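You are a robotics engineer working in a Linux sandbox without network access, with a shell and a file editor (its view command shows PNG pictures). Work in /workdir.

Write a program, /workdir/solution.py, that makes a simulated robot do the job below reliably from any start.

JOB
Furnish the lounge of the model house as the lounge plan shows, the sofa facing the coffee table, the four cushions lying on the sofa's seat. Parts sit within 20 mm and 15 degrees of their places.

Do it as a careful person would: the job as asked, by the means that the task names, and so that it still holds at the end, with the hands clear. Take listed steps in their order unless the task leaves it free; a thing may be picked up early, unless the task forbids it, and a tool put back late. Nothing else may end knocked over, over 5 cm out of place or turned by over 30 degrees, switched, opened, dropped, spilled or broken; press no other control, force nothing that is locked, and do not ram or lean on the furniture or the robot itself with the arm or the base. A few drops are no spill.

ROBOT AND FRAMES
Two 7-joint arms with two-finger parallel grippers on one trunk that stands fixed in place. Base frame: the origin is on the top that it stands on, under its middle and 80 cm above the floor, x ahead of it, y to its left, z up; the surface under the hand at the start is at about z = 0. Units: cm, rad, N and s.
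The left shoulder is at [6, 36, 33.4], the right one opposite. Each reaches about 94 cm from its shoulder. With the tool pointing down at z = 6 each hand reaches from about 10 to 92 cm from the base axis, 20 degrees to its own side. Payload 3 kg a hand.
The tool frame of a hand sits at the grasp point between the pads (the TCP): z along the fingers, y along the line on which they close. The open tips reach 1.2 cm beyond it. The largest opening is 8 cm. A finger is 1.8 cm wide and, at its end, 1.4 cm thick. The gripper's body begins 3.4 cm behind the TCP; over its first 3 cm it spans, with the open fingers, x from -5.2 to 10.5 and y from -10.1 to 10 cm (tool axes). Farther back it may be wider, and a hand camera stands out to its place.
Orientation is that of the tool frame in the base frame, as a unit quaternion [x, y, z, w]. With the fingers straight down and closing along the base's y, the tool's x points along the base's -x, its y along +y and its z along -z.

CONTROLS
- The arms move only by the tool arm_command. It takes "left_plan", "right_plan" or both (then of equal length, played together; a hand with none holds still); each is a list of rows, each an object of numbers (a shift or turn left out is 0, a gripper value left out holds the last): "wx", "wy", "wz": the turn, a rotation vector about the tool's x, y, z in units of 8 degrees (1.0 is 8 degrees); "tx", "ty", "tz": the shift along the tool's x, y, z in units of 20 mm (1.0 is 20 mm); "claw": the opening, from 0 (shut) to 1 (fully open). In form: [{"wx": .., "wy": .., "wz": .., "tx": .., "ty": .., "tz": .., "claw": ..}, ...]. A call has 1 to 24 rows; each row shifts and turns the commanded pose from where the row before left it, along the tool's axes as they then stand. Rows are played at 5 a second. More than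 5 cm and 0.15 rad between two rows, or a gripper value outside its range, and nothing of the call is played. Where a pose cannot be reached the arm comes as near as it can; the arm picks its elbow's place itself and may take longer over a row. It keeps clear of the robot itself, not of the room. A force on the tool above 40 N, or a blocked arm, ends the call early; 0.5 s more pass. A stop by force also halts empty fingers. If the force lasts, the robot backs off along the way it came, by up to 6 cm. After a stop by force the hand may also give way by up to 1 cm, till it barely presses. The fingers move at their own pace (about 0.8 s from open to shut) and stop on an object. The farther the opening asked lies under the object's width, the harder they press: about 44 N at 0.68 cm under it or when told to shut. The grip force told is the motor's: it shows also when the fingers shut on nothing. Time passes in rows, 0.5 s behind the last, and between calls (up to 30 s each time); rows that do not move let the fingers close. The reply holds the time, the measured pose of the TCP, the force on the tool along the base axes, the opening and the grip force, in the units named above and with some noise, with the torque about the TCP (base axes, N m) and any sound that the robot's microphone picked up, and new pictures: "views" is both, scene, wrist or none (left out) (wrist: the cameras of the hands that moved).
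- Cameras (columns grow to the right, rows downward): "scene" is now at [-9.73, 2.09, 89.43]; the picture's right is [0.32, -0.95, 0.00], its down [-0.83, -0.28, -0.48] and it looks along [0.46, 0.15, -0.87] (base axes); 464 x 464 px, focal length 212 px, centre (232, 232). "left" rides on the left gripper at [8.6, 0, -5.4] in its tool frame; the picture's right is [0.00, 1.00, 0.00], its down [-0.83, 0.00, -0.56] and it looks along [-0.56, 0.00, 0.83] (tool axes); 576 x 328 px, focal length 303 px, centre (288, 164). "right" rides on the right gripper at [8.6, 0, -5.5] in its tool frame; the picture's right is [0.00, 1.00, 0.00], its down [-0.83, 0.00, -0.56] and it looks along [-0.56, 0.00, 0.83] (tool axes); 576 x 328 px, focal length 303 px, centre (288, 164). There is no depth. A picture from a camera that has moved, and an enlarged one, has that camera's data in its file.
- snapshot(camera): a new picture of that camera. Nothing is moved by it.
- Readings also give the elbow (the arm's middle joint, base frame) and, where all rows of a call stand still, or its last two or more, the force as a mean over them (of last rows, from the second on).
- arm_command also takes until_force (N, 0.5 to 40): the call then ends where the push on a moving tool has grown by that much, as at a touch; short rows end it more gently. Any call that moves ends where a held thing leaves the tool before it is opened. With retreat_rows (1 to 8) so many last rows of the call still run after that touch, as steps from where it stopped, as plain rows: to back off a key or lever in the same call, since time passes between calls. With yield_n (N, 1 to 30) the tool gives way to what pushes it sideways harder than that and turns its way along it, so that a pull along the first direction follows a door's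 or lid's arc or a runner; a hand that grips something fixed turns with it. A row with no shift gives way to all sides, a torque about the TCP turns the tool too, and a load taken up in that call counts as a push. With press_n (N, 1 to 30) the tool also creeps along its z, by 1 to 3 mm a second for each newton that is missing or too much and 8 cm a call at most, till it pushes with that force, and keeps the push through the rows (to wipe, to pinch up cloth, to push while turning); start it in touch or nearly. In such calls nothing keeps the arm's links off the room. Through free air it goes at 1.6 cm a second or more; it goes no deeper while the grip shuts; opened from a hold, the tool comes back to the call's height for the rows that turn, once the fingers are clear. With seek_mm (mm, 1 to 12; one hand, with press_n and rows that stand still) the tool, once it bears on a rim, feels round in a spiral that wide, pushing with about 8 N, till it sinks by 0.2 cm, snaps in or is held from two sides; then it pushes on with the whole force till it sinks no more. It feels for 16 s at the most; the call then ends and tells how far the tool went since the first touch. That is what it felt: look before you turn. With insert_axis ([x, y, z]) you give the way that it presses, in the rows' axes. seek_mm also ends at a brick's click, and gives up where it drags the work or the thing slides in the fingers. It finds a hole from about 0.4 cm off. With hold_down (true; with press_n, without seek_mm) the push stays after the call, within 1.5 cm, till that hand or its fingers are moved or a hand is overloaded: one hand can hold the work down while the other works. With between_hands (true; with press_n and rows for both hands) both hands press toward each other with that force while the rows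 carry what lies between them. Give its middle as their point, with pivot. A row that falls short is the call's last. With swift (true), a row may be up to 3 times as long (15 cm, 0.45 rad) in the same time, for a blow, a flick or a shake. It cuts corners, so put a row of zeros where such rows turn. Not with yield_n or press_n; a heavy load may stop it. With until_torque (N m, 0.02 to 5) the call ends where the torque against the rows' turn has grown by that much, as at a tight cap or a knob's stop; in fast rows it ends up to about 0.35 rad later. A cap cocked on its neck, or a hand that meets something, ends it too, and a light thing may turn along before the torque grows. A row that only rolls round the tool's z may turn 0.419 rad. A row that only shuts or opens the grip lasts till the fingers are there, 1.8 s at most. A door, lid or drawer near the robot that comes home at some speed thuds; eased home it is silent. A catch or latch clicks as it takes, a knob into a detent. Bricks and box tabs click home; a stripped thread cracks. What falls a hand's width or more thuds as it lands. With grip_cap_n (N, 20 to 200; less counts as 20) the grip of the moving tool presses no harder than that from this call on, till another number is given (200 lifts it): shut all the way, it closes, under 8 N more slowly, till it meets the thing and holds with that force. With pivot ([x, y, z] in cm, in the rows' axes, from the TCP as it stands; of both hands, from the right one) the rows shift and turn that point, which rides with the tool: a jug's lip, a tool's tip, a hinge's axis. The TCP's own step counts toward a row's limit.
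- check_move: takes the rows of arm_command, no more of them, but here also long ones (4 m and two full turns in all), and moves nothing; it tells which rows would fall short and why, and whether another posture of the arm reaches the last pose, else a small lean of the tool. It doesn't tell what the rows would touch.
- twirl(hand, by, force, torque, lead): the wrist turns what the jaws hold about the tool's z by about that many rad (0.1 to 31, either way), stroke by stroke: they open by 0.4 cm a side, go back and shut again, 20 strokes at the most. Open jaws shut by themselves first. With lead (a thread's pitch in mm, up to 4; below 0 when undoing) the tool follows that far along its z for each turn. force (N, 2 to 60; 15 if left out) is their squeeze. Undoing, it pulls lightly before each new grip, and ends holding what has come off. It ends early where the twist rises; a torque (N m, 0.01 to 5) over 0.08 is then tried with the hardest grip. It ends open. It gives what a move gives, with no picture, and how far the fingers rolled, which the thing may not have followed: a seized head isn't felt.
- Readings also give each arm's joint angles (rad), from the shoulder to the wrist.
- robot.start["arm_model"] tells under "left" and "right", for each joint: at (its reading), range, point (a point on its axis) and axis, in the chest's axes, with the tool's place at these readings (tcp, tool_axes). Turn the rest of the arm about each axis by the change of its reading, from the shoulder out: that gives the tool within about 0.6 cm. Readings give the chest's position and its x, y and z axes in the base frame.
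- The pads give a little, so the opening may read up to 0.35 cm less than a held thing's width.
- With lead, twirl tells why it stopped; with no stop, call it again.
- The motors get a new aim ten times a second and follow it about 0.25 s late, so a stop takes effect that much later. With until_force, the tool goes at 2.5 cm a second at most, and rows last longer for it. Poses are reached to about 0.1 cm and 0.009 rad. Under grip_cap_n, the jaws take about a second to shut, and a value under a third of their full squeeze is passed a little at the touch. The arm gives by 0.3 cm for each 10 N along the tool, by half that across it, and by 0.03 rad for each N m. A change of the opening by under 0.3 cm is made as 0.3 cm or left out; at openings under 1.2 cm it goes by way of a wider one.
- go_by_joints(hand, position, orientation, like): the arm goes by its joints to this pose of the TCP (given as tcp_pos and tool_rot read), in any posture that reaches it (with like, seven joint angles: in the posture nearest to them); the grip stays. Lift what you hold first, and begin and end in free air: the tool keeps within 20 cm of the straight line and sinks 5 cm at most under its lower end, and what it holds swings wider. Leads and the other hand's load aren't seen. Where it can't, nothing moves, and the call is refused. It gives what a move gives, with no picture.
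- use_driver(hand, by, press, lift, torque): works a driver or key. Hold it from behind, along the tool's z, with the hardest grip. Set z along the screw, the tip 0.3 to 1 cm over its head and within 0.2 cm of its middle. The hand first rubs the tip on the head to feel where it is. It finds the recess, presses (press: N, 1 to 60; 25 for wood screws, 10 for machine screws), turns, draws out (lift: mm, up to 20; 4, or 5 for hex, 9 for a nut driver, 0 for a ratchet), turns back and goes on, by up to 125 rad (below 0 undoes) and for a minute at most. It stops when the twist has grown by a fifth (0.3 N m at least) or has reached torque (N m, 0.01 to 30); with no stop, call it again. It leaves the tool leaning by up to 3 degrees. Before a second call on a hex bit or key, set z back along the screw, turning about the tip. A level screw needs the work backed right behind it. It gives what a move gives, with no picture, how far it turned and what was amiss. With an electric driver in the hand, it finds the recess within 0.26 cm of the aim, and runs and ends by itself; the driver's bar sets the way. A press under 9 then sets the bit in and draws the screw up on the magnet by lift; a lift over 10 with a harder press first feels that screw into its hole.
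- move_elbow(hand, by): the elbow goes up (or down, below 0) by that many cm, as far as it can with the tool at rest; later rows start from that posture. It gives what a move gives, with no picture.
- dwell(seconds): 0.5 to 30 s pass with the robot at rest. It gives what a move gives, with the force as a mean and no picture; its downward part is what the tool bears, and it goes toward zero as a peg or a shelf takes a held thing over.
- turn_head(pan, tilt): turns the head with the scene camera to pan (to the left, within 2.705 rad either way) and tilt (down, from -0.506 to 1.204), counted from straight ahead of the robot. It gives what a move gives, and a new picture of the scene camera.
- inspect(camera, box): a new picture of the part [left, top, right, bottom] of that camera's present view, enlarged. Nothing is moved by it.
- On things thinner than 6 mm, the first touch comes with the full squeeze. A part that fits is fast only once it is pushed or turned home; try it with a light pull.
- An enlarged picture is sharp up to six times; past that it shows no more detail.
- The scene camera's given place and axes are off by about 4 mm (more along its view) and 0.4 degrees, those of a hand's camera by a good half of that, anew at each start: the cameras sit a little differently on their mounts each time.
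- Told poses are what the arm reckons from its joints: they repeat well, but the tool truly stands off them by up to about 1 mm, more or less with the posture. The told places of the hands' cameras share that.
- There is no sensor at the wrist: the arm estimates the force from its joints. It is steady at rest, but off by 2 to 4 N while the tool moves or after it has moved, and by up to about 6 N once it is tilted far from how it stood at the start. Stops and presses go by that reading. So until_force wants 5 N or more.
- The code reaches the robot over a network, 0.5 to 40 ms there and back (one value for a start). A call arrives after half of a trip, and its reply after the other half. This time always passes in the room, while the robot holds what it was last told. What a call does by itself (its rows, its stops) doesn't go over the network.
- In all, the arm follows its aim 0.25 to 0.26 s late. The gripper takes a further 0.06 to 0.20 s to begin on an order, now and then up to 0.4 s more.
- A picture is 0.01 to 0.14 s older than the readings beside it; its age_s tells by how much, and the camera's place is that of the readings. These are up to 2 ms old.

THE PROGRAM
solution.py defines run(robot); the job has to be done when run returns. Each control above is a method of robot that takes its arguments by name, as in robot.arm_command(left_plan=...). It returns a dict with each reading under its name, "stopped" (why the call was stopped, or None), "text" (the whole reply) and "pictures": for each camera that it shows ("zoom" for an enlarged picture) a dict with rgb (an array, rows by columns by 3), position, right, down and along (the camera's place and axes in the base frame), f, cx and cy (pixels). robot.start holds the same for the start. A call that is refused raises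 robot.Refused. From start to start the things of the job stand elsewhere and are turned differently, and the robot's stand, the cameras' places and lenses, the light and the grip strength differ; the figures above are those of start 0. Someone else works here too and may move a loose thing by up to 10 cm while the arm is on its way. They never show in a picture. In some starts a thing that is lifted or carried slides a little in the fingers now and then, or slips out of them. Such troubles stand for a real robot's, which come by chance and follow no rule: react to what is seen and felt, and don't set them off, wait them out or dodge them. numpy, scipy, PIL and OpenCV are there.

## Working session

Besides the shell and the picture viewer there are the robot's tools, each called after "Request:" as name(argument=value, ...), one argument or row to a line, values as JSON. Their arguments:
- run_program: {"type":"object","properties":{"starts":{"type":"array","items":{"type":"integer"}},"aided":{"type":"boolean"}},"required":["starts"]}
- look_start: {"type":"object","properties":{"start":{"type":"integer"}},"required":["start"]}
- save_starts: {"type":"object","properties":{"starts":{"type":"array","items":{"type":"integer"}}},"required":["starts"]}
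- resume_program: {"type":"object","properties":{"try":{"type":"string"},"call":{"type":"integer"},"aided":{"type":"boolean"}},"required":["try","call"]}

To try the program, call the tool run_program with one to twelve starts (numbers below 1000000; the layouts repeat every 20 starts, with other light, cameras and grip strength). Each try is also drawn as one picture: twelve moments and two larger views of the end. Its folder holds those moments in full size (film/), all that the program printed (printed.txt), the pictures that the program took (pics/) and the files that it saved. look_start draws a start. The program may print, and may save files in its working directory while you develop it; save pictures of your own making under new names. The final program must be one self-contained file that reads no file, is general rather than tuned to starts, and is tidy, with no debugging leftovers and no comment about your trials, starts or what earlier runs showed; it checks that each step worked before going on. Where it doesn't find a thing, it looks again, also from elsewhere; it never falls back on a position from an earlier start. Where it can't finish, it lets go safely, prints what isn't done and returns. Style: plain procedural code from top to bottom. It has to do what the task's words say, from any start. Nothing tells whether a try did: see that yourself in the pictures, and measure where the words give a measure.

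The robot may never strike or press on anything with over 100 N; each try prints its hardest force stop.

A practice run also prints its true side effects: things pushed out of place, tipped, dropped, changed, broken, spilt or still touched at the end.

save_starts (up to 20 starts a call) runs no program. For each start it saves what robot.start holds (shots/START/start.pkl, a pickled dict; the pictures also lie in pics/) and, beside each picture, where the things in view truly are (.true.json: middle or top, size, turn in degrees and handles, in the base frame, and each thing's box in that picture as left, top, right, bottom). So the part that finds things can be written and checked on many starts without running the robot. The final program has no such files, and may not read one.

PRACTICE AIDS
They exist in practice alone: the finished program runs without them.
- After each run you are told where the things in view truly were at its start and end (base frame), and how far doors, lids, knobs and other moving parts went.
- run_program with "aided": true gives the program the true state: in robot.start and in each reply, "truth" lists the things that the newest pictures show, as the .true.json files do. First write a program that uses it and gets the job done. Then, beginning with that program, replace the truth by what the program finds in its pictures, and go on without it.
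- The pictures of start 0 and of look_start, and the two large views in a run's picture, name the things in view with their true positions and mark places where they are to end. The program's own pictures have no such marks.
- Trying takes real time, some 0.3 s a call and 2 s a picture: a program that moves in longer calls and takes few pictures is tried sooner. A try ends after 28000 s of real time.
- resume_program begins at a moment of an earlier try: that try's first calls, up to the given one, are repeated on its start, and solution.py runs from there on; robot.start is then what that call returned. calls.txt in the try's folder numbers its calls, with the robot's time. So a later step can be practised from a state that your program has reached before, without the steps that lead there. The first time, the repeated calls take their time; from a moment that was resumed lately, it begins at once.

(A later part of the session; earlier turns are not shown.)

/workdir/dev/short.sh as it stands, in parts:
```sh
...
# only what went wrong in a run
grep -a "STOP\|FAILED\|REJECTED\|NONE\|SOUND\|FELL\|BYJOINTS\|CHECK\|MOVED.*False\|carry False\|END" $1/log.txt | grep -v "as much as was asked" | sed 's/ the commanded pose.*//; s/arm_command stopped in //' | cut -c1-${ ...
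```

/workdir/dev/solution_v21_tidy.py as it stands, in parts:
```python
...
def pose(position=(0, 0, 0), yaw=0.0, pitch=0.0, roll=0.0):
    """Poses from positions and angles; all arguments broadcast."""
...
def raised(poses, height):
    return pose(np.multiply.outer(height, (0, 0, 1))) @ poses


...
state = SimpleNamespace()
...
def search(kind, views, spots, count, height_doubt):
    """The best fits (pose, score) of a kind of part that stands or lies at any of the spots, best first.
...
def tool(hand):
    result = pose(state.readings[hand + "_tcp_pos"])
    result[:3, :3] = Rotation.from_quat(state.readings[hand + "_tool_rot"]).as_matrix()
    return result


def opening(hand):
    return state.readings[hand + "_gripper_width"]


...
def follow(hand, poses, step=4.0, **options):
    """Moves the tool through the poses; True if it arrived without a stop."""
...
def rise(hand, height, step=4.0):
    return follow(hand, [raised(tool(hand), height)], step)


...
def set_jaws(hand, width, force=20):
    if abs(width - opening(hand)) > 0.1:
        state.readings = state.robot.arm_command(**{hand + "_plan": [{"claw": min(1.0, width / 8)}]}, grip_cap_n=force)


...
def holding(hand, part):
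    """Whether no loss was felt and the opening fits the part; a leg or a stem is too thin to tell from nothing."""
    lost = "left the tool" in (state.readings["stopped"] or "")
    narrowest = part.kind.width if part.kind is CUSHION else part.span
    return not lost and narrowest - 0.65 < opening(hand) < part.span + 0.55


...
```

```bash
cd /workdir && md5sum solution.py dev/solution_v21_tidy.py runs/063_start239/solution.py; cat dev/seq.py; ls runs/063_start239/pics | head -5; ls runs/063_start239/pics | wc -l; python3 - <<'E'
import sys
for r in ('063_start239','062_start214'):
    L=[l.split() for l in open(f'runs/{r}/calls.txt')]
    out=[];p=0
    for l in L:
        t=float(l[1]); out.append('%s%s%.1f'%(l[0]+':' if int(l[0])%10==0 else '',{'arm_command':'a','snapshot':'S','check_move':'c','go_by_joints':'J','inspect':'I'}.get(l[3],l[3]),t-p)); p=t
    print(r,' '.join(out))
E
```

```text
9470aa81ee01c84b2e1d4c636986eef2  solution.py
14dd0ebb3c695b6c6fd9fc59603b6611  dev/solution_v21_tidy.py
14dd0ebb3c695b6c6fd9fc59603b6611  runs/063_start239/solution.py
# dev/seq.py RUNDIR from to : one picture per scan and every glance
import sys,glob,cv2,numpy as np
F=sorted(glob.glob(sys.argv[1]+'/pics/*.png'),key=lambda s:int(s.split('/')[-1].split('_')[0])); N=[int(f.split('/')[-1].split('_')[0]) for f in F]
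ims=[]
for i,f in enumerate(F):
    if int(sys.argv[2])<=N[i]<=int(sys.argv[3]) and N[i]-N[i-1]>2:
        im=cv2.resize(cv2.imread(f),(288,164),interpolation=cv2.INTER_AREA); cv2.putText(im,str(N[i]),(4,16),0,.55,(255,0,0),2); ims.append(im)
while len(ims)%6: ims.append(ims[0]*0)
cv2.imwrite('v/b.png',np.vstack([np.hstack(ims[i:i+6]) for i in range(0,len(ims),6)])); print(len(ims))
000_left.json
000_left.png
000_right.json
000_right.png
000_scene.json
246
063_start239 a0.9 a1.6 a1.4 S0.0 a4.2 S0.1 a2.6 S0.0 S0.1 10:c0.9 a1.7 J1.5 c0.1 a2.9 c0.0 S0.0 a1.0 S0.0 a1.3 20:S0.0 a1.1 S0.0 c24.3 a1.5 c0.0 S0.0 a1.0 S0.0 a1.3 30:S0.0 a1.3 S0.0 c25.2 a1.5 c0.0 S0.0 a0.9 S0.1 a1.1 40:S0.0 a1.3 S0.0 c22.5 a1.7 c0.0 S0.1 a0.9 S0.0 a1.1 50:S0.1 a1.1 S0.0 c18.7 a3.7 c0.0 S0.0 a1.0 S0.0 a1.1 60:S0.0 a1.4 S0.0 c27.5 a4.8 c0.0 I0.0 a0.9 I0.1 a1.1 70:I0.0 a1.1 I0.1 c5.9 c0.0 a2.0 S0.0 a3.0 a0.7 a4.5 80:a3.1 a1.5 a1.2 a5.3 a3.4 a0.7 a1.7 a2.8 a0.9 a1.3 90:a0.9 a0.7 a1.3 S0.0 c0.3 a4.1 J2.2 c0.1 a2.7 c0.0 100:S0.1 a0.9 S0.0 a1.9 S0.0 a1.9 S0.0 c3.4 c0.0 a2.1 110:S0.1 a1.3 a0.8 a5.3 a5.1 a2.5 a1.3 a1.2 a5.3 a0.9 120:a0.8 a1.3 a2.8 a1.0 a1.3 a1.5 a0.7 a1.1 S0.1 c0.1 130:a3.6 c0.0 I0.0 a1.7 I0.0 a1.9 I0.0 a1.9 I0.0 c3.8 140:c0.0 a4.5 S0.0 a2.4 a0.7 a5.3 a1.6 a3.1 a1.3 a1.2 150:a5.3 a4.1 a0.8 a1.5 a2.8 a0.9 a1.3 a1.1 a0.8 a1.1 160:S0.0 c0.2 a4.5 c0.0 I0.1 a0.9 I0.0 a1.1 I0.1 a1.1 170:I0.0 c2.7 a4.7 J1.0 c0.1 c0.1 a5.5 a3.9 I0.0 a3.2 180:a0.7 a4.7 a3.1 a1.2 a1.1 a3.9 a0.8 a0.9 a2.9 a0.9 190:a1.3 a0.9 a0.8 a1.3 I0.0 c0.2 a5.3 a3.2 J1.2 c0.0 200:a6.1 a0.9 c0.0 I0.1 a1.6 I0.1 a1.8 I0.0 a1.3 I0.0 210:c3.0 a5.3 a0.8 J0.7 c0.2 c0.1 a5.3 a2.1 I0.0 a3.2 220:a0.7 a4.8 a2.9 a1.1 a1.2 a5.3 a2.5 a0.8 a2.3 a2.9 230:a1.4 a1.3 a1.0 a0.7 a1.1 I0.0 c0.2 a4.1 c0.0 I0.0 240:a1.0 I0.0 a1.1 I0.0 a1.2 I0.0 c2.9 a5.1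 J0.7 c0.2 250:c0.0 a5.4 a3.5 I0.0 a3.0 a0.7 a5.0 a2.9 a1.3 a1.2 260:a3.5 a0.7 a0.9 a2.9 a0.9 a1.3 a1.0 a0.7 a1.3 I0.0 270:c0.3 a5.3 a3.1 J1.2 c0.1 a5.3 a0.9 c0.0 I0.0 a1.0 280:I0.0 a1.1 I0.0 a1.2 I0.0 c2.7 a5.3 a0.7 J0.8 c0.1 290:c0.1 a5.4 a2.1 I0.1 a3.4 a0.7 a4.5 a2.7 a1.3 a1.2 300:a5.3 a2.4 a0.7 a2.5 a2.9 a1.4 a1.3 a0.9 a0.8 a1.1 310:I0.0 c0.2 a4.2 c0.0 I0.0 a1.1 I0.0 a1.3 I0.0 a1.2 320:I0.0 c3.2 a2.1 c0.0 I0.0 a1.0 I0.0 a1.9 I0.0 a1.1 330:I0.0 c2.9 c0.1 a6.1 a1.1 I0.0 a3.2 a0.7 a4.8 a2.9 340:a1.3 a1.2 a5.3 a5.3 a0.9 a0.7 a2.6 a2.9 a0.9 a1.3 350:a0.9 a0.7 a1.4 I0.0 c0.2 a3.1 c0.0 I0.0 a1.1 I0.0 360:a1.4 I0.0 a1.2 I0.0 c3.0 c0.1 a2.1 S0.0 a3.0 a0.7 370:a5.3 a2.9 a3.4 a1.3 a1.2 a5.4 a0.7 a2.6 a2.2 a1.1 380:a1.4 a1.3 a0.7 a1.3 S0.0 c0.2 a3.7 c0.0 I0.1 a1.0 390:I0.1 a1.5 I0.0 a1.2 I0.0 c4.4 c0.1 a4.6 I0.1 a3.2 400:a0.7 a4.5 a2.7 a1.5 a1.2 a5.8 a4.1 a0.7 a1.6 a2.6 410:a0.9 a1.3 a1.0 a0.7 a1.3 I0.0 c0.3 a2.9 c0.0 S0.0 420:a0.9 S0.0 a1.2 S0.0 a1.1 S0.1 c0.7 a2.9 c0.0 I0.0 430:a1.0 I0.0 a1.3 I0.0 a1.1 I0.0 c6.7 a3.1 J1.8 c0.1 440:a2.9 c0.0 I0.1 a0.9 I0.0 a1.2 I0.0 a1.1 I0.0 c1.4 450:a3.1 c0.0 I0.0 a1.1 I0.0 a1.2 I0.0 a1.1 I0.0 c3.2 460:c0.1 a5.3 a1.1 I0.0 a3.2 a0.8 a4.7 a2.7 a1.5 a1.2 470:a5.3 a5.3 a2.0 a0.7 a2.1 a2.9 a1.1 a1.3 a1.0 a0.7 480:a1.3 I0.0 c0.2 a2.2 c0.0 I0.0 a0.9 I0.0 a1.2 I0.0 490:a1.1 I0.0 c4.4 c0.1 a2.1 I0.0 a3.1 a0.7 a4.5 a2.9 500:a1.5 a1.2 a2.3 a0.7 a1.3 a2.9 a0.9 a1.3 a0.9 a0.7 510:a1.4 I0.0 c0.2 a2.9 c0.0 S0.1 a0.9 S0.0 a1.9 S0.0 520:a1.9 S0.0 c0.7 a3.1 c0.0 I0.1 a1.0 I0.1 a1.1 I0.0 530:a1.2 I0.0 c7.0 a3.2 J0.7 c0.1 a1.3 J0.7
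062_start214 a1.5 a1.0 a3.3 S0.0 a2.0 S0.1 a2.7 S0.1 S0.1 10:c0.8 a3.3 J1.4 c0.0 a3.6 c0.0 S0.0 a0.9 S0.0 a1.3 20:S0.0 a1.9 S0.0 c26.3 a2.7 c0.0 S0.0 a0.9 S0.0 a1.9 30:S0.0 a1.3 S0.0 c25.6 a1.5 c0.0 S0.0 a1.7 S0.0 a1.2 40:S0.0 a1.9 S0.0 c25.2 a1.7 c0.0 S0.1 a0.9 S0.0 a1.1 50:S0.0 a1.2 S0.0 c21.1 a4.0 J0.8 c0.1 a4.5 c0.0 S0.0 60:a0.9 S0.0 a1.3 S0.0 a1.3 S0.0 c22.9 a4.3 c0.1 I0.0 70:a0.9 I0.0 a1.9 I0.0 a1.3 I0.0 c5.1 c0.1 a3.9 S0.0 80:a3.2 a0.7 a5.5 a2.9 a1.3 a1.2 a5.3 a2.1 a0.7 a1.3 90:a2.7 a0.9 a1.3 a0.9 a0.8 a1.1 S0.0 c0.2 a5.3 a1.3 100:c0.0 I0.1 a0.9 I0.0 a1.2 I0.0 a1.2 I0.1 c5.0 a5.2 110:J0.7 c0.1 c0.1 a6.1 a1.1 S0.0 a3.7 a0.7 a4.5 a2.8 120:a1.3 a1.1 a2.2 a0.7 a1.9 a2.7 a1.3 a1.3 a1.0 a0.7 130:a1.3 S0.0 c0.3 a5.3 a3.1 J1.1 c0.1 a3.7 c0.0 S0.0 140:a1.0 S0.0 a1.1 S0.0 a1.2 S0.0 c2.9 a4.0 J0.7 c0.2 150:c0.0 a6.1 a2.9 S0.0 a1.4 a0.7 a5.3 a5.4 a2.3 a1.3 160:a1.2 a5.3 a1.3 a0.7 a1.3 a2.8 a1.3 a1.3 a1.5 a0.7 170:a1.0 S0.0 c0.2 a3.3 c0.0 I0.0 a0.9 I0.0 a1.2 I0.0 180:a1.3 I0.0 c4.0 a3.9 J0.7 c0.2 c0.1 a5.4 a2.1 S0.1 190:a2.3 a0.8 a5.3 a1.5 a2.9 a1.5 a1.2 a5.3 a3.2 a0.7 200:a1.1 a2.5 a0.9 a1.3 a1.1 a0.7 a1.2 S0.0 c0.2 a5.5 210:a0.9 J1.5 c0.1 a4.1 c0.0 I0.1 a0.9 I0.0 a1.3 I0.0 220:a1.2 I0.0 c2.6 a3.9 J0.7 c0.2 c0.1 a5.3 a4.1 I0.0 230:a3.2 a0.7 a5.2 a2.9 a1.3 a1.2 a5.3 a3.1 a0.7 a2.3 240:a3.0 a1.1 a1.3 a0.9 a0.7 a1.3 I0.1 c0.1 a4.0 c0.0 250:I0.0 a0.9 I0.0 a1.2 I0.0 a1.1 I0.0 c2.9 a5.4 a2.2 260:J0.9 c0.1 a6.0 a2.1 c0.0 I0.0 a0.9 I0.1 a1.1 I0.0 270:a1.1 I0.1 c2.7 c0.1 a5.3 a0.8 I0.0 a3.2 a0.7 a4.7 280:a2.9 a1.3 a1.2 a5.3 a1.6 a0.7 a0.9 a3.1 a1.4 a1.3 290:a1.0 a0.7 a1.3 I0.0 c0.2 a4.7 c0.0 I0.1 a0.9 I0.0 300:a1.1 I0.0 a1.2 I0.0 c2.8 a5.3 a1.7 J0.8 c0.1 c0.1 310:a5.5 a3.7 I0.0 a3.2 a0.7 a4.7 a2.8 a0.7 a1.2 a5.7 320:a2.4 a0.7 a2.3 a2.9 a0.9 a1.3 a1.0 a0.7 a1.1 I0.0 330:c0.2 a2.5 c0.1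 I0.0 a0.9 I0.0 a1.2 I0.0 a1.1 I0.0 340:c2.3 a4.6 J1.6 c0.1 a4.3 c0.0 S0.0 a1.0 S0.0 a1.1 350:S0.1 a1.1 S0.0 c2.3 a4.7 c0.0 S0.0 a1.1 S0.0 a1.2 360:S0.0 a1.1 S0.0 c2.4 a4.5 J1.0 c0.1 a3.9 c0.0 S0.0 370:a1.0 S0.0 a1.1 S0.0 a1.2 S0.0 c1.6 a1.5 c0.0 S0.0 380:a1.0 S0.0 a1.1 S0.0 a1.2 S0.0 c1.6 a1.5 c0.0 S0.1 390:a0.9 S0.0 a1.3 S0.0 a1.2 S0.0 c1.4 a1.7 c0.0 S0.1 400:a0.9 S0.0 a1.2 S0.0 a1.1 S0.0 c1.6 a3.9 J0.8 c0.0 410:a4.5 c0.0 S0.1 a0.9 S0.0 a1.1 S0.1 a1.2 S0.0 c1.6 420:a4.7 J0.8 c0.1 a4.7 c0.0 I0.0 a1.0 I0.0 a1.1 I0.0 430:a1.1 I0.1 c2.7 a4.5 J0.7 c0.2 c0.1 a5.3 a3.7 I0.0 440:a3.2 a0.7 a4.9 a3.4 a1.3 a1.2 a5.7 a2.3 a0.7 a2.3 450:a2.8 a0.9 a1.3 a1.0 a0.7 a1.3 I0.1 c0.2 a3.1 c0.0 460:I0.0 a1.1 I0.1 a1.1 I0.0 a1.1 I0.1 c3.6 c0.1 a5.3 470:a2.3 S0.1 a3.0 a0.7 a5.3 a2.9 a3.3 a1.1 a1.2 a5.1 480:a0.7 a2.6 a2.7 a0.9 a1.4 a1.3 a0.7 a1.3 S0.0 c0.3 490:a5.3 a4.7 J5.7 c0.1 a3.7 c0.0 I0.0 a1.0 I0.0 a1.1 500:I0.1 a1.1 I0.0 c4.2 a3.5 J0.7 c0.2 c0.1 a6.0 a2.1 510:I0.1 a3.9 a0.7 a4.2 a2.7 a1.5 a1.2 a5.4 a1.7 a0.7 520:a1.3 a3.0 a1.0 a1.3 a0.9 a0.7 a1.1 I0.0 c0.3 a5.3 530:a3.1 J5.3 c0.0 a5.1 c0.1 S0.0 a1.1 S0.0 a1.1 S0.0 540:a1.2 S0.0 c0.8 a1.9 c0.0 I0.0 a0.9 I0.0 a1.2 I0.0 550:a1.3 I0.0 c5.4 a3.5 c0.0 I0.0 a1.0 I0.0 a1.3 I0.0 560:a1.3 I0.0 c2.9 c0.1 a5.6 a2.3 I0.0 a3.2 a0.8 a4.9 570:a2.7 a1.3 a1.2 a5.3 a5.1 a0.8 a2.3 a2.9 a0.9 a1.3 580:a0.9 a0.8 a1.3 I0.0 c0.2 a2.1 c0.0 S0.0 a1.0 S0.0 590:a1.3 S0.0 a1.1 S0.1 c0.6 a1.9 c0.1 I0.0 a0.9 I0.0 600:a1.2 I0.0 a1.2 I0.0 c5.8 a4.7 J1.1 c0.0 a1.4 J0.7
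```

```bash
cd /workdir && dev/short.sh runs/064_start239; echo; dev/short.sh runs/064_start214; cat src/f_look.py
```

```text
[ 96]    BYJOINTS left [32.06, 61.97, 60.05] [-1.255, -0.539, 0.304, 1.871, 0.157, 1.787, -0.436]
[150]    STOP row 2 (left hand): the held thing left the tool;
[150]   carry False w 1.96 at [40.3, 9.7, 4.6]
[155] MOVED coffee table False t=283 clock 290
[221] MOVED back blue cushion False t=364 clock 395
[292] MOVED back grey cushion False t=442 clock 509
[339]  plan front grey cushion direct/via [10.5, 11.7, 17.5] NONE
[444] HOUSE CHECK 0.93 [44.88, 60.83, 0.0] -0.01 was [44.83, 60.95, 0.0] 0.08
[475]    STOP row 7 (left hand): the held thing left the tool;
[475]   carry False w 0.7 at [33.8, 9.2, 4.9]
[480] MOVED front grey cushion False t=656 clock 786
[521] HOUSE CHECK 0.93 [44.95, 60.77, 0.0] -0.13 was [44.83, 60.95, 0.0] 0.08
[537] END t=715 cpu=180 rss=314

[ 96] MOVED lamp False t=230 clock 215
[292]  plan front grey cushion direct/via [10.5, 13.8, 14.0] NONE
[359]    BYJOINTS left [31.86, 62.15, 59.86] [-1.398, -0.567, 0.384, 1.876, 0.209, 1.794, -0.497]
[397]    BYJOINTS left [31.7, 61.94, 60.05] [-2.477, 0.927, 2.452, 1.822, -0.607, 2.04, 0.429]
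[407] HOUSE CHECK 0.81 [44.89, 25.98, 0.0] 0.26 was [44.98, 25.78, 0.0] -0.03
[459] HOUSE CHECK 0.82 [44.85, 25.99, 0.0] 0.32 was [44.98, 25.78, 0.0] -0.03
[475] END t=672 cpu=172 rss=301


# ---------------------------------------------------------------- looking

def look(hand, target=None, zoom=1):
    """A view from a hand's camera, enlarged round a target point."""
    camera = state.cameras[hand]
    if zoom == 1:
        picture = state.robot.snapshot(camera=hand)["pictures"][hand]
    else:
        x, y, z = place(np.linalg.inv(tool(hand) @ camera.mount), [target])[0]
        half = camera.size / 2 / zoom
        middle = np.clip(camera.centre + camera.f * np.array([x, y]) / z, half, camera.size - half)
        box = [int(value) for value in (*(middle - half), *(middle + half))]
        picture = state.robot.inspect(camera=hand, box=box)["pictures"]["zoom"]
    fingers = [place(tool(hand), corners(np.add(box, (-0.1, 0.1) * 3))) for box in finger_solids(opening(hand))]
    return make_view(picture, camera, fingers)


def calibrate(hand):
    """Finds how the camera sits on its mount from where it shows the open fingers, and at first its colour cast."""
    picture = state.robot.snapshot(camera=hand)["pictures"][hand]
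    told = pose(picture["position"])
    told[:3, :3] = np.transpose([picture["right"], picture["down"], picture["along"]])
    camera = state.cameras[hand] = SimpleNamespace(
        mount=np.linalg.inv(tool(hand)) @ told, f=picture["f"], centre=np.array([picture["cx"], picture["cy"]]),
        size=np.array(picture["rgb"].shape[1::-1]), shift=np.zeros(3),
        gains=state.cameras[hand].gains if hand in state.cameras else white_balance(picture))
    shifts = pose(grid(*[np.arange(-1.2, 1.21, 0.15)] * 3))
    views = [make_view(picture, camera, [])]
    found, score = refine(finger_model(), shifts @ tool(hand), views, 0.1, (0.1, 0, 0.1, 0, 0))
    camera.sure = score > 0.6
    if camera.sure:
        camera.shift = (tool(hand) - found)[:3, 3] @ told[:3, :3]


def viewpoints(target, yaw, slant):
    """Ways to look down on a target, best first: a hand and four tool poses, one in the middle and three round it."""
    heights, body = widened(height_map(), 2), fill(HAND + finger_solids(8), 3)
    ring = pose(np.vstack([np.zeros(3), circle(6, 0, 3)[:, :3]]))
    options = []
    for hand in SIDE:
        mount = state.cameras[hand].mount
        for turn, pitch in grid(range(-180, 180, 30), (34, 24, 14, 4)):
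            facing = pose(yaw=yaw + turn, pitch=pitch) @ DOWN
            along = (facing @ mount)[:3, 2]
            poses = ring @ pose(target + along * 33 / along[2] - (facing @ mount)[:3, 3]) @ facing
            sight = np.linspace(target, (poses @ mount)[:, :3, 3], 30)[2:]
            cost = strain(hand, poses).max() + 100 * (shortfall(heights, poses, body).max() > -3)
            cost += (state.fixed[cells(sight)] + 1 > sight[..., 2]).any(0).sum()
            cost += abs(turn) / 40 + abs(pitch + slant - 29) / 10 + distance(tool(hand), poses[0]) / 50
            options.append((cost, hand, poses))
    return [option[1:] for option in sorted(options, key=lambda option: option[0]) if option[0] < 100]


def scan(target, zoom=1, yaw=0, slant=0):
    """Views of a target from four places, which also bring the clutter up to date."""
    for hand, poses in viewpoints(np.array(target, float), yaw, slant)[:12]:
        make_way(hand)
        if glide(hand, poses[0]) and reachable(hand, poses):
            set_jaws(hand, 8)
            if not state.cameras[hand].sure:
                calibrate(hand)
            views = [look(hand, target, zoom)]
            views += [look(hand, target, zoom) for each in poses[1:] if follow(hand, [each])]
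            if len(views) == len(poses):
                map_clutter(views)
                return views
    return []


def find_house():
    """Looks down from high over the bench for the house's floor and front pillar."""
    model = house_model()
    for hand, x, y in (("left", 34, 25), ("left", 40, 50), ("right", 40, -5)):
        follow(hand, [pose((x, y, 47), pitch=24) @ DOWN])
        calibrate(hand)
        views = [look(hand)]
        spots = grid(np.arange(28, 66, 0.8), np.arange(y - 25, y + 55, 0.8), [0], np.arange(-15, 16, 1.5))
        poses = pose(spots[:, :3], spots[:, 3])
        poses = poses[np.argsort(-match(model[:3], poses, views, 0.5))[:6000]]
        found, score = refine(model, poses, views, 0.5, (0.5, 1, 0, 0, 0))
        if score > 0.6:
            return found
        follow(hand, [parking(hand)])
    return None


def fix_house(found):
    state.house, state.fixed = found, np.zeros(MAP_SHAPE, np.float32)
    stamp(state.fixed, found, HOUSE_SOLIDS)
    state.wrist_limits = [widened(state.fixed, margin) + 5 for margin in (3.5, 5.5, 7, 8.5)]


def resting_spots(part, views, middle, radius, perched):
    """Points in view near a middle where a part may rest.

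    They lie on the bench or the floor, for a smaller part on the other parts too, or perched on whatever is there."""
    spots = grid(*[np.arange(-radius, radius, 0.3)] * 2, [0]) + (*middle[:2], 0)
    heights = height_map(without=part, clutter=False)
    if perched:
        heights = widened(np.maximum(heights, height_map(without=part) - part.kind.key[2]), 1.2)
    spots[:, 2] = (heights if perched or part.kind.radius < 5 else state.fixed)[cells(spots)]
    return spots[(sum(in_view(view, spots, 8) for view in views) >= 3) & (spots[:, 2] < 6.5)]


def sightings(part, views, middle, radius, perched=False):
    """Good fits for a part, best first, leaving out furniture sunk in the ground and cushions known to be others.

    A wide search takes weaker fits, most of all of the palm's thin leaves, and a close look then has to confirm them.
    It takes no cushion on its edge."""
    kind, wide = part.kind, radius > 5
    least = kind.least + 0.08 * perched - wide * (0.22 if kind is PALM else 0.06)
    spots = resting_spots(part, views, middle, radius, perched) if views else []
    taken = [other.pose for other in state.parts.values()
             if other.kind is kind and other is not part and other.pose is not None]
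    found, ground, core = [], np.minimum(state.fixed, FLOOR), corners(kind.solids[0]) * (0.6, 0.6, 1)
    for fit, score in search(kind, views, spots, 5 if kind is CUSHION else 1, 0.3 * perched) if len(spots) else []:
        if fallen(fit) and kind is CUSHION:
            score -= 1 if wide else 0.07
        sunk = kind.radius > 2 and shortfall(ground, fit, core) > 0.65
        known = any(distance(fit, other) < 1.4 for other in taken)
        if score > least and not sunk and not known:
            key = place(fit, [kind.key])[0]
            found.append((fit, score - 0.1 * sum(np.linalg.norm(key - spot) < 2 for spot in part.mistaken)))
    return sorted(found, key=lambda each: -each[1])


def blueness(fit, views):
    points = place(fit, fill([(-0.5, 0.5, -0.5, 0.5, 0.6, 0.6)], 0.25))
    return np.median(np.concatenate([view.tint[tuple(np.int32(project(view, points[in_view(view, points, 1)])).T[::-1])]
                                     for view in views]))


def survey(yaw):
    """Looks over the bench beside the house and over the lounge for all the parts whose place isn't known."""
    missing = [part for part in state.parts.values() if part.pose is None]
    askers = {id(part.kind): part for part in missing}
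    found, overviews = {key: [] for key in askers}, []
    for target in place(state.house, [(12, -53, 0), (1, -49, 0), (-10, -49, 0), (-21, -49, 0), (-8, -10, FLOOR)]):
        views = scan(target, yaw=yaw)
        for key, part in askers.items():
            found[key] += [(score, fit, part.kind is CUSHION and blueness(fit, views))
                           for fit, score in sightings(part, views, target, 28)]
        overviews += views[:1]
        for view in views:
            view.layers.clear()
    if len(missing) == len(PLAN) and overviews:
        fix_house(refine(house_model(), state.house[None], overviews, 0.3, (0.2, 0.3, 0, 0, 0))[0])
    for key, fits in found.items():
        wanted, chosen = [part for part in missing if id(part.kind) == key], []
        for score, fit, tint in sorted(fits, key=lambda each: -each[0]):
            if len(chosen) < len(wanted) and all(distance(fit, other) > 1.4 for other, _ in chosen):
                chosen.append((fit, tint))
        for fit, tint in sorted(chosen, key=lambda each: -abs(each[1] - BLUE_TINT)):
            wanted.sort(key=lambda part: ("blue" in part.name) != (tint > BLUE_TINT))
            note(wanted.pop(0), fit)


def look_near(part, middle, radius, yaw):
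    """Looks for a part near a point, enlarged if that is a small area; True if it is there."""
    part.pose = None
    zoom = 1 if radius > 5 else float(np.clip(9 / part.kind.radius, 1, 2))
    views = scan(middle, zoom, yaw, 20 * (part.kind is LAMP))
    fits = sightings(part, views, middle, radius) or sightings(part, views, middle, min(radius, 8), perched=True)
    if fits:
        note(part, fits[0][0])
    return bool(fits)


def locate(part):
    """Brings a part's pose up to date from close by; looks wider and from other sides if it isn't where it was."""
    origin = part.last_seen
    if origin is not None and look_near(part, origin, 4.5, 0):
        return True
    for nearby, yaw in ((True, 0), (True, 90), (False, 0), (False, -90)):
        if not nearby:
            survey(yaw)
        elif origin is not None:
            look_near(part, origin, 16, yaw)
        if part.pose is not None:
            if look_near(part, part.last_seen, 4.5, yaw + 30):
                return True
            part.mistaken.append(part.last_seen)
    part.last_seen = origin
    return False


def glance(hand, part, expected):
    """One close picture of a part that should be at a pose; its pose as seen, or None.

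    One picture doesn't tell how a small round part is turned, so that is left as expected."""
    kind = part.kind
    views = [look(hand, place(expected, [kind.key])[0], 1 if kind.radius > 2 or kind is LAMP else 2)]
    seeds = pose(grid(*[np.arange(-0.6, 0.61, 0.15)] * 2, [0])) @ expected
    spin = 6 / kind.radius if kind.radius > 1.2 else 0
    found, score = refine(rest_of(kind, expected).model, seeds, views, 0.12, (0.1, spin, 0, 0, 0), kind.key)
    return found if score > kind.least - 0.03 else None
```

```bash
cd /workdir && sed -n 312,322p runs/062_start214/calls.txt; cat > solution.py <<'E'
import cv2
def run(robot):
    print(robot.start["text"])
    for h in ("left","right"):
        robot.snapshot(camera=h)
    robot.snapshot(camera="scene")
E
```

```text
312 572.4 s inspect
313 575.6 s arm_command
314 576.3 s arm_command
315 581.0 s arm_command
316 583.8 s arm_command
317 584.5 s arm_command
318 585.7 s arm_command
319 591.4 s arm_command
320 593.8 s arm_command
321 594.5 s arm_command
322 596.8 s arm_command
```

Request:
resume_program(
  try="runs/062_start214",
  call=317,
)

```text
start 214: the program ran to its end; ended at 585 s after 3 calls; force stops 1, the hardest at 40 N; side effects: none; picture: runs/065_start214/film.png
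truly, at the start (base frame, cm): miniature grey sofa middle [30.0, 28.0, 3.2], turned 0.0 degrees; miniature console table middle [35.4, -14.5, 1.9], turned -74.0 degrees; miniature floor lamp middle [24.5, -26.7, 4.2], turned -151.0 degrees; miniature coffee table middle [36.0, -21.5, 1.1], turned -93.0 degrees; miniature box tree middle [59.7, 16.3, 12.8], turned -90.0 degrees; model house middle [45.0, 26.0, 20.6], turned -90.0 degrees; miniature log middle [58.7, 17.0, 4.4], turned -90.0 degrees; miniature log middle [58.9, 17.8, 4.7], turned -90.0 degrees; miniature log middle [59.0, 18.5, 4.4], turned -90.0 degrees; miniature log middle [59.0, 16.5, 3.4], turned -90.0 degrees; miniature log middle [58.7, 18.4, 3.5], turned -90.0 degrees; miniature log middle [58.7, 17.7, 3.4], turned -90.0 degrees; miniature log middle [58.9, 19.0, 3.4], turned -90.0 degrees; keep box lid middle [65.6, -35.0, 5.9], turned to -0.0 degrees (shut 0.0, open 105.0); curing box door middle [51.0, -69.6, 15.2], turned to 0.0 degrees (shut 0.0, open 115.0); resin armchair print middle [48.5, -46.1, 2.2], turned 0.0 degrees
truly, at the end (base frame, cm): miniature grey sofa middle [44.2, 15.7, 3.2], turned -90.0 degrees; miniature cushion middle [19.6, -14.8, 0.4], turned 120.0 degrees; miniature console table middle [35.4, -14.5, 1.9], turned -74.0 degrees; miniature floor lamp middle [54.7, 9.2, 5.4], turned -90.0 degrees; miniature coffee table middle [44.1, 24.3, 2.3], turned -90.0 degrees; log dish middle [23.5, -36.5, 0.7], turned -90.0 degrees; miniature armchair middle [47.5, -16.5, 1.8], turned 5.0 degrees; miniature armchair middle [48.0, -24.5, 1.8], turned -10.0 degrees; soft dusting brush middle [37.5, -39.6, 0.5], turned -1.0 degrees; floor veneer strip middle [52.0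, -32.5, 0.1], turned 0.0 degrees; floor veneer strip middle [52.0, -35.7, 0.1], turned 2.0 degrees; plywood floor panel middle [36.5, -54.0, 0.5], turned -89.0 degrees; resin armchair print middle [48.5, -46.1, 2.2], turned 0.0 degrees; miniature rug middle [62.4, -18.8, 0.1], its own corners [[55.4, -13.3, 0.1], [55.3, -23.2, 0.1], [69.2, -24.0, 0.1], [69.3, -14.2, 0.1]], 100% lying open
truly, parts that move: keep box lid turns from 0 (shut) to 105 (open) degrees: -0 at the start, -0 to -0 on the way, -0 at the end; curing box door turns from 0 (shut) to 115 (open) degrees: 0 at the start, 0 to 0 on the way, 0 at the end
clock: 584.5
left_tcp_pos: [19.59, -14.78, 1.23]
left_tool_rot: [0.498, 0.867, 0.0, 0.0]
left_contact_force: [-2.0, 1.8, 2.0]
left_mean force: [-0.87, 3.44, 2.21]
left_moment: [-0.03, 0.15, -0.06]
left_gripper_width: 2.48
left_grasp_force: 0.1
left_joint angles: [-1.112, -0.717, 2.512, 2.19, 0.902, 0.515, -0.351]
left_elbow: [-1.1, 10.7, 52.81]
right_tcp_pos: [32.02, -62.01, 60.03]
right_tool_rot: [0.257, 0.966, 0.001, -0.002]
right_contact_force: [-0.5, -0.4, 0.4]
right_mean force: [-0.42, -0.41, 0.54]
right_moment: [0.12, -0.13, 0.15]
right_gripper_width: 8.0
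right_grasp_force: 0.0
right_joint angles: [-0.346, -0.532, -0.284, 1.869, -0.145, 1.787, -0.103]
right_elbow: [-3.51, -35.09, 64.58]
left joints allow a turn about the tool's z of: [3.491, -0.349]
chest position: [0.0, 0.0, 33.4]
chest axes: [[1.0, 0.0, 0.0], [0.0, 1.0, 0.0], [0.0, 0.0, 1.0]]
head pan, tilt: [0.037, 1.066]
stops so far: 1, the hardest at 40 N
stopped in row 1 (left hand): the force on the tool passed its limit at 40 N (the readings are from after the stop); the commanded pose is now the measured one
```

```bash
cd /workdir && cp solution.py dev/probe.py && cp dev/solution_v21_tidy.py solution.py
ls runs/065_start214/pics; python3 - <<'E'
import cv2,glob,numpy as np
F=sorted(glob.glob('/workdir/runs/065_start214/pics/*left.png'))+['/workdir/runs/062_start214/pics/312_zoom.png']
print(F)
ims=[cv2.resize(cv2.imread(f),(864,492)) for f in F[-2:]]
cv2.imwrite('/workdir/v/a.png',np.hstack(ims))
E
grep -a -h "lower stop" runs/064_start214/log.txt | head -30
```

```text
351_left.json
351_left.png
352_right.json
352_right.png
353_scene.json
353_scene.png
['/workdir/runs/065_start214/pics/351_left.png', '/workdir/runs/062_start214/pics/312_zoom.png']
[ 83]   lower stop 0.01 F [-0.9, 0.5, -0.5]
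[ 90]   lower stop 0.30 F [-3.0, 2.1, 3.8]
[119]   lower stop 0.03 F [0.3, -0.5, 1.8]
[125]   lower stop 0.26 F [-1.2, -1.3, 5.5]
[158]   lower stop 0.03 F [-0.5, -1.2, 0.9]
[165]   lower stop 0.30 F [-1.4, -0.4, 1.7]
[194]   lower stop -0.01 F [-0.9, 2.4, 1.1]
[201]   lower stop 0.31 F [-1.8, 2.5, 0.1]
[233]   lower stop 0.04 F [-1.1, 1.2, -0.2]
[240]   lower stop -0.02 F [-0.8, 0.9, 0.6]
[269]   lower stop 0.03 F [0.5, 1.7, 0.4]
[276]   lower stop 0.01 F [-1.8, 1.7, 0.9]
[310]   lower stop 0.06 F [-1.5, -0.5, 0.3]
[317]   lower stop 0.07 F [-0.6, 1.4, -0.9]
[343]   lower stop 0.07 F [-0.1, 1.8, -2.1]
[349]   lower stop 0.33 F [-1.3, 0.7, 0.2]
[381]   lower stop 0.16 F [-1.2, 1.3, -0.9]
[388]   lower stop 0.29 F [-2.2, 1.2, 0.1]
[436]   lower stop 0.05 F [-0.7, 0.5, -1.7]
[443]   lower stop -0.04 F [-0.9, 1.2, 1.4][ WARN:0@0.020] global loadsave.cpp:275 findDecoder imread_('/workdir/runs/062_start214/pics/312_zoom.png'): can't open/read file: check file path/integrity
Traceback (most recent call last):
  File "<stdin>", line 4, in <module>
cv2.error: OpenCV(4.12.0) /io/opencv/modules/imgproc/src/resize.cpp:4208: error: (-215:Assertion failed) !ssize.empty() in function 'resize'
```

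View /workdir/v/a.png

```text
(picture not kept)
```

View /workdir/runs/065_start214/pics/351_left.png

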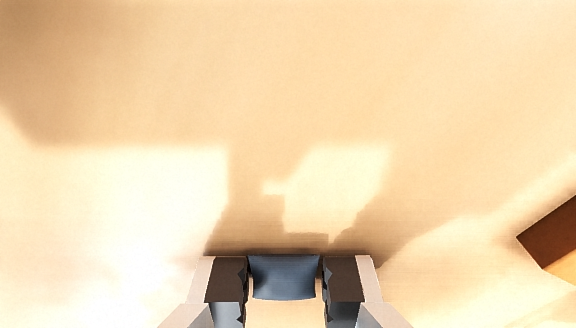

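```bash
cd /workdir && grep -a -h "passed its limit\|blocked" runs/*/log.txt | sed 's/(the readings.*measured one//' | cut -c1-140 | wc -l; for f in $(grep -a -l "passed its limit" runs/*/log.txt); do echo "== $f"; grep -a -B3 -A1 "passed its limit" $f | sed 's/(the readings.*measured one//; s/arm_command stopped in //' | cut -c1-130 | head -6; done | tail -120
```

```text
12
== runs/015_start4/log.txt
[ 51]    search floor lamp 0.63 err [-4.65, -10.19, -3.23] yaw 93 lean 93/0; 0.60
[ 52]  plan lamp direct/via [6.7, 12.7] right pick [38.5, -32.8, 1.7] yaw 77 lean 45 drop [46.5, -1.9, 8.4] yaw 60 lean 48
[ 55]   glance lamp #20 0.61 err [-4.71, -10.22, -3.23] yaw 94 lean 93/2 
[ 58]    STOP row 5 (right hand): the force on the tool passed its limit at 40 N  w [8.01, 3.18]
[ 58]   lower stop 2.20 F [-3.2, 2.3, 0.0]
--
== runs/017_start6/log.txt
[218]  plan front grey cushion direct/via [4.2, 7.2] left pick [21.0, 3.0, 1.4] yaw 163 lean 12 drop [41.9, 42.0, 4.7] yaw -90 lea
[222]   glance front grey cushion #54 0.61 err -0.17,0.03,-0.10 yaw 3 lean 0/6 
[226]   lower stop 0.13 F [-0.5, -2.1, 2.9]
[227]    STOP row 1 (left hand): the force on the tool passed its limit at 40 N  w [2.59, 8.0]
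[231]   pick FAILED w 7.96
== runs/023_start9/log.txt
[425]   lower stop -0.00 F [1.0, 0.6, 0.1]
[426]   pick ok w 1.94
[428]   carry True w 1.94 at [33.9, 3.1, 2.7]
[431]    STOP row 7 (right hand): the force on the tool passed its limit at 40 N  w [8.0, 1.94]
[431]   lower stop 0.31 F [-1.8, 0.3, 2.0]
== runs/025_start107/log.txt
[411]   lower stop -0.12 F [-1.1, 1.6, 0.9]
[412]   pick ok w 3.72
[415]   carry True w 3.72 at [44.2, 44.2, 4.6]
[418]    STOP row 7 (left hand): the force on the tool passed its limit at 40 N  w [3.72, 8.02]
[418]   lower stop 0.38 F [-1.1, -0.4, 0.3]
== runs/033_start138/log.txt
[264]   lower stop 0.01 F [-0.9, 1.1, 0.5]
[265]   pick ok w 1.9
[268]   carry True w 1.9 at [49.5, 57.1, 7.7]
[271]    STOP row 12 (left hand): the force on the tool passed its limit at 40 N  w [1.9, 8.01]
[271]   lower stop 0.01 F [-2.2, 1.4, -0.4]
== runs/044_start186/log.txt
[211]    search cushion 0.84 err 0.03,0.00,-0.10 yaw 1 lean 0/6 tint 0.02; 0.82 err -0.09,0.00,0.80 yaw -0 lean 0/0 tint 0.02; 0.5
[212]  plan back grey cushion direct/via [9.6, 9.9, 13.2] left pick [21.4, 3.1, 1.4] yaw -17 lean 12 drop [45.9, 41.6, 4.7] yaw -9
[215]   glance back grey cushion #52 0.88 err 0.05,-0.06,-0.10 yaw -0 lean 0/6 
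[219]    STOP row 12 (left hand): the force on the tool passed its limit at 40 N  w [2.88, 8.01]
[219]   lower stop 0.01 F [-2.0, 0.2, 1.4]
== runs/052_start191/log.txt
[992]   lower stop 0.03 F [3.2, 1.8, 0.8]
[993]   pick ok w 0.17
[997]   carry True w 0.17 at [43.2, 26.6, 6.3]
[1000]    STOP row 10 (left hand): the force on the tool passed its limit at 40 N  w [0.17, 8.0]
[1000]   lower stop 0.49 F [2.6, 1.0, -0.6]
--
```

```bash
cd /workdir && python3 - <<'E'
import glob,re,collections
rows=[]
for f in sorted(glob.glob('runs/*/log.txt')):
    n=int(f.split('/')[1][:3])
    if n<25: continue
    L=open(f,errors='ignore').read().split('\n')
    part=None
    for i,l in enumerate(L):
        m=re.search(r'plan (.*?) direct/via.*?pick \[([-\d.]+), ([-\d.]+), ([-\d.]+)\] yaw \S+ lean (\d+)',l)
        if m: part=m.group(1); z=float(m.group(4)); lean=int(m.group(5))
        m=re.search(r'pick (ok|FAILED) w ([\d.]+)',l)
        if m and part and 'cushion' in part and z<1.75:
            ls=[re.search(r'lower stop ([-\d.]+)',x) for x in L[max(0,i-3):i]]
            ls=[x for x in ls if x]
            if not ls: continue
            car=[x for x in L[i+1:i+5] if 'carry' in x]
            rows.append((float(ls[-1].group(1)),lean,m.group(1)=='ok',bool(car) and 'True' in car[0],float(m.group(2)),f))
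print(len(rows))
for lo,hi in ((-1,-.03),(-.03,.02),(.02,.05),(.05,.08),(.08,.12),(.12,.16),(.16,.22),(.22,.3),(.3,9)):
    for name,cond in (('upright',lambda r:r[1]<5),('leaning',lambda r:r[1]>=5)):
        R=[r for r in rows if lo<=r[0]<hi and cond(r)]
        if R: print(lo,hi,name,len(R),'gripped',sum(r[2] for r in R),'carried',sum(r[3] for r in R))
E
cp dev/probe.py solution.py
```

```text
403
-1 -0.03 upright 4 gripped 4 carried 4
-1 -0.03 leaning 3 gripped 3 carried 3
-0.03 0.02 upright 80 gripped 80 carried 78
-0.03 0.02 leaning 35 gripped 35 carried 31
0.02 0.05 upright 105 gripped 105 carried 102
0.02 0.05 leaning 24 gripped 24 carried 21
0.05 0.08 upright 51 gripped 51 carried 49
0.05 0.08 leaning 23 gripped 23 carried 20
0.08 0.12 upright 28 gripped 28 carried 26
0.08 0.12 leaning 11 gripped 11 carried 11
0.12 0.16 upright 13 gripped 13 carried 12
0.12 0.16 leaning 8 gripped 6 carried 5
0.16 0.22 upright 5 gripped 5 carried 5
0.16 0.22 leaning 4 gripped 3 carried 3
0.22 0.3 leaning 1 gripped 1 carried 1
0.3 9 upright 5 gripped 0 carried 0
0.3 9 leaning 3 gripped 0 carried 0
```

Request:
resume_program(
  try="runs/063_start239",
  call=223,
)

```text
start 239: the program ran to its end; ended at 423 s after 3 calls; force stops 0; side effects: cushion is still touched; picture: runs/066_start239/film.png
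truly, at the start (base frame, cm): miniature grey sofa middle [30.0, 63.0, 3.2], turned 0.0 degrees; miniature cushion middle [48.5, 4.3, 0.5], turned 136.0 degrees; miniature console table middle [32.6, 18.2, 1.9], turned -109.0 degrees; miniature floor lamp middle [32.2, 0.7, 4.2], turned -175.0 degrees; miniature coffee table middle [40.8, 8.0, 1.1], turned 12.0 degrees; keep box lid middle [65.6, 0.0, 5.9], turned to -0.0 degrees (shut 0.0, open 105.0); floor veneer strip middle [52.0, 2.5, 0.1], turned 0.0 degrees; floor veneer strip middle [52.0, -0.7, 0.1], turned 2.0 degrees; miniature armchair middle [48.0, 10.5, 1.8], turned -10.0 degrees; resin armchair print middle [48.5, -11.1, 2.2], turned 0.0 degrees; wooden keep box middle [66.0, 0.0, 2.8], turned -90.0 degrees; soft dusting brush middle [37.5, -4.6, 0.5], turned -1.0 degrees; miniature armchair middle [47.5, 18.5, 1.8], turned 5.0 degrees; steel drip tray middle [48.5, -14.6, 0.6], turned -90.0 degrees; miniature box tree middle [59.7, 51.3, 12.8], turned -90.0 degrees; sanding block middle [66.0, -13.5, 1.5], turned 0.0 degrees
truly, at the end (base frame, cm): miniature grey sofa middle [44.2, 50.8, 3.2], turned -90.0 degrees; miniature cushion middle [38.8, 8.0, 0.4], turned 45.0 degrees; miniature console table middle [32.6, 18.2, 1.9], turned -109.0 degrees; miniature vase middle [33.5, 8.0, 0.9], turned -90.0 degrees; miniature fruit bowl middle [33.5, 4.5, 0.4], turned -90.0 degrees; miniature armchair middle [48.0, 10.5, 1.8], turned -10.0 degrees; soft dusting brush middle [37.5, -4.6, 0.5], turned -1.0 degrees; floor veneer strip middle [52.0, 2.5, 0.1], turned 0.0 degrees; floor veneer strip middle [52.0, -0.7, 0.1], turned 2.0 degrees; log dish middle [23.5, -1.5, 0.7], turned -90.0 degrees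; resin armchair print middle [48.5, -11.1, 2.2], turned 0.0 degrees; steel drip tray middle [48.5, -14.6, 0.6], turned -90.0 degrees; miniature rug middle [62.4, 16.2, 0.1], its own corners [[55.4, 21.6, 0.1], [55.3, 11.8, 0.1], [69.2, 11.0, 0.1], [69.3, 20.8, 0.1]], 100% lying open; plywood floor panel middle [36.5, -19.0, 0.5], turned -89.0 degrees; white brick panel middle [24.5, -16.0, 0.5], turned -88.0 degrees; resin footstool print middle [48.5, -18.6, 1.5], turned 0.0 degrees
truly, parts that move: keep box lid turns from 0 (shut) to 105 (open) degrees: -0 at the start, -0 to -0 on the way, -0 at the end; curing box door turns from 0 (shut) to 115 (open) degrees: 0 at the start, 0 to 0 on the way, 0 at the end
clock: 423.4
left_tcp_pos: [38.75, 8.1, 1.28]
left_tool_rot: [0.383, 0.924, 0.0, -0.003]
left_contact_force: [-1.0, -0.3, -1.5]
left_mean force: [-1.17, -0.27, -1.49]
left_moment: [-0.12, -0.25, 0.05]
left_gripper_width: 1.92
left_grasp_force: 18.0
left_joint angles: [0.312, 0.457, 0.272, 2.534, -0.609, 0.208, 0.37]
left_elbow: [25.41, 27.39, 58.3]
right_tcp_pos: [32.06, -62.0, 59.98]
right_tool_rot: [0.258, 0.966, -0.001, 0.001]
right_contact_force: [1.6, 0.6, -2.0]
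right_mean force: [1.62, 0.61, -2.04]
right_moment: [-0.15, 0.04, -0.16]
right_gripper_width: 7.96
right_grasp_force: 0.0
right_joint angles: [-0.351, -0.536, -0.279, 1.874, -0.147, 1.78, -0.101]
right_elbow: [-3.51, -34.88, 64.6]
left joints allow a turn about the tool's z of: [4.363, -2.967]
chest position: [-0.01, 0.01, 33.4]
chest axes: [[1.0, 0.0, 0.0], [0.0, 1.0, 0.0], [0.0, 0.0, 1.0]]
head pan, tilt: [0.426, 1.004]
```

```bash
cd /workdir && cat src/*.py > solution.py && cat >> solution.py <<'E'

def run(robot):
    state.robot, state.readings = robot, robot.start
    h='left'; T=tool(h)
    at=lambda z: raised(T,z-T[2,3])
    for z in (1.23,1.3,1.35,1.4,1.45,1.5,1.55,1.6,1.7):
        for k in range(2):
            set_jaws(h,2.9); follow(h,[at(z+0.3)],0.2); follow(h,[at(z)],0.09,until_force=6)
            z1=tool(h)[2,3]; set_jaws(h,0,20); w=opening(h); g=state.readings[h+'_grasp_force']; st=state.readings['stopped']
            rise(h,1.2,0.5)
            ok=follow(h,[at(7),pose((0,-3,0))@at(7)@pose(yaw=30),at(7),at(z1+1)],2.0)
            w2=opening(h); g2=state.readings[h+'_grasp_force']
            follow(h,[at(z1+0.08)],0.09,until_force=6)
            print(z,'at %.2f'%z1,'w',w,'g',g,st,'carried',ok,w2,g2,'F',state.readings[h+'_contact_force'][2])
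    set_jaws(h,2.9); rise(h,5)
E
```

```text
(no output)
```

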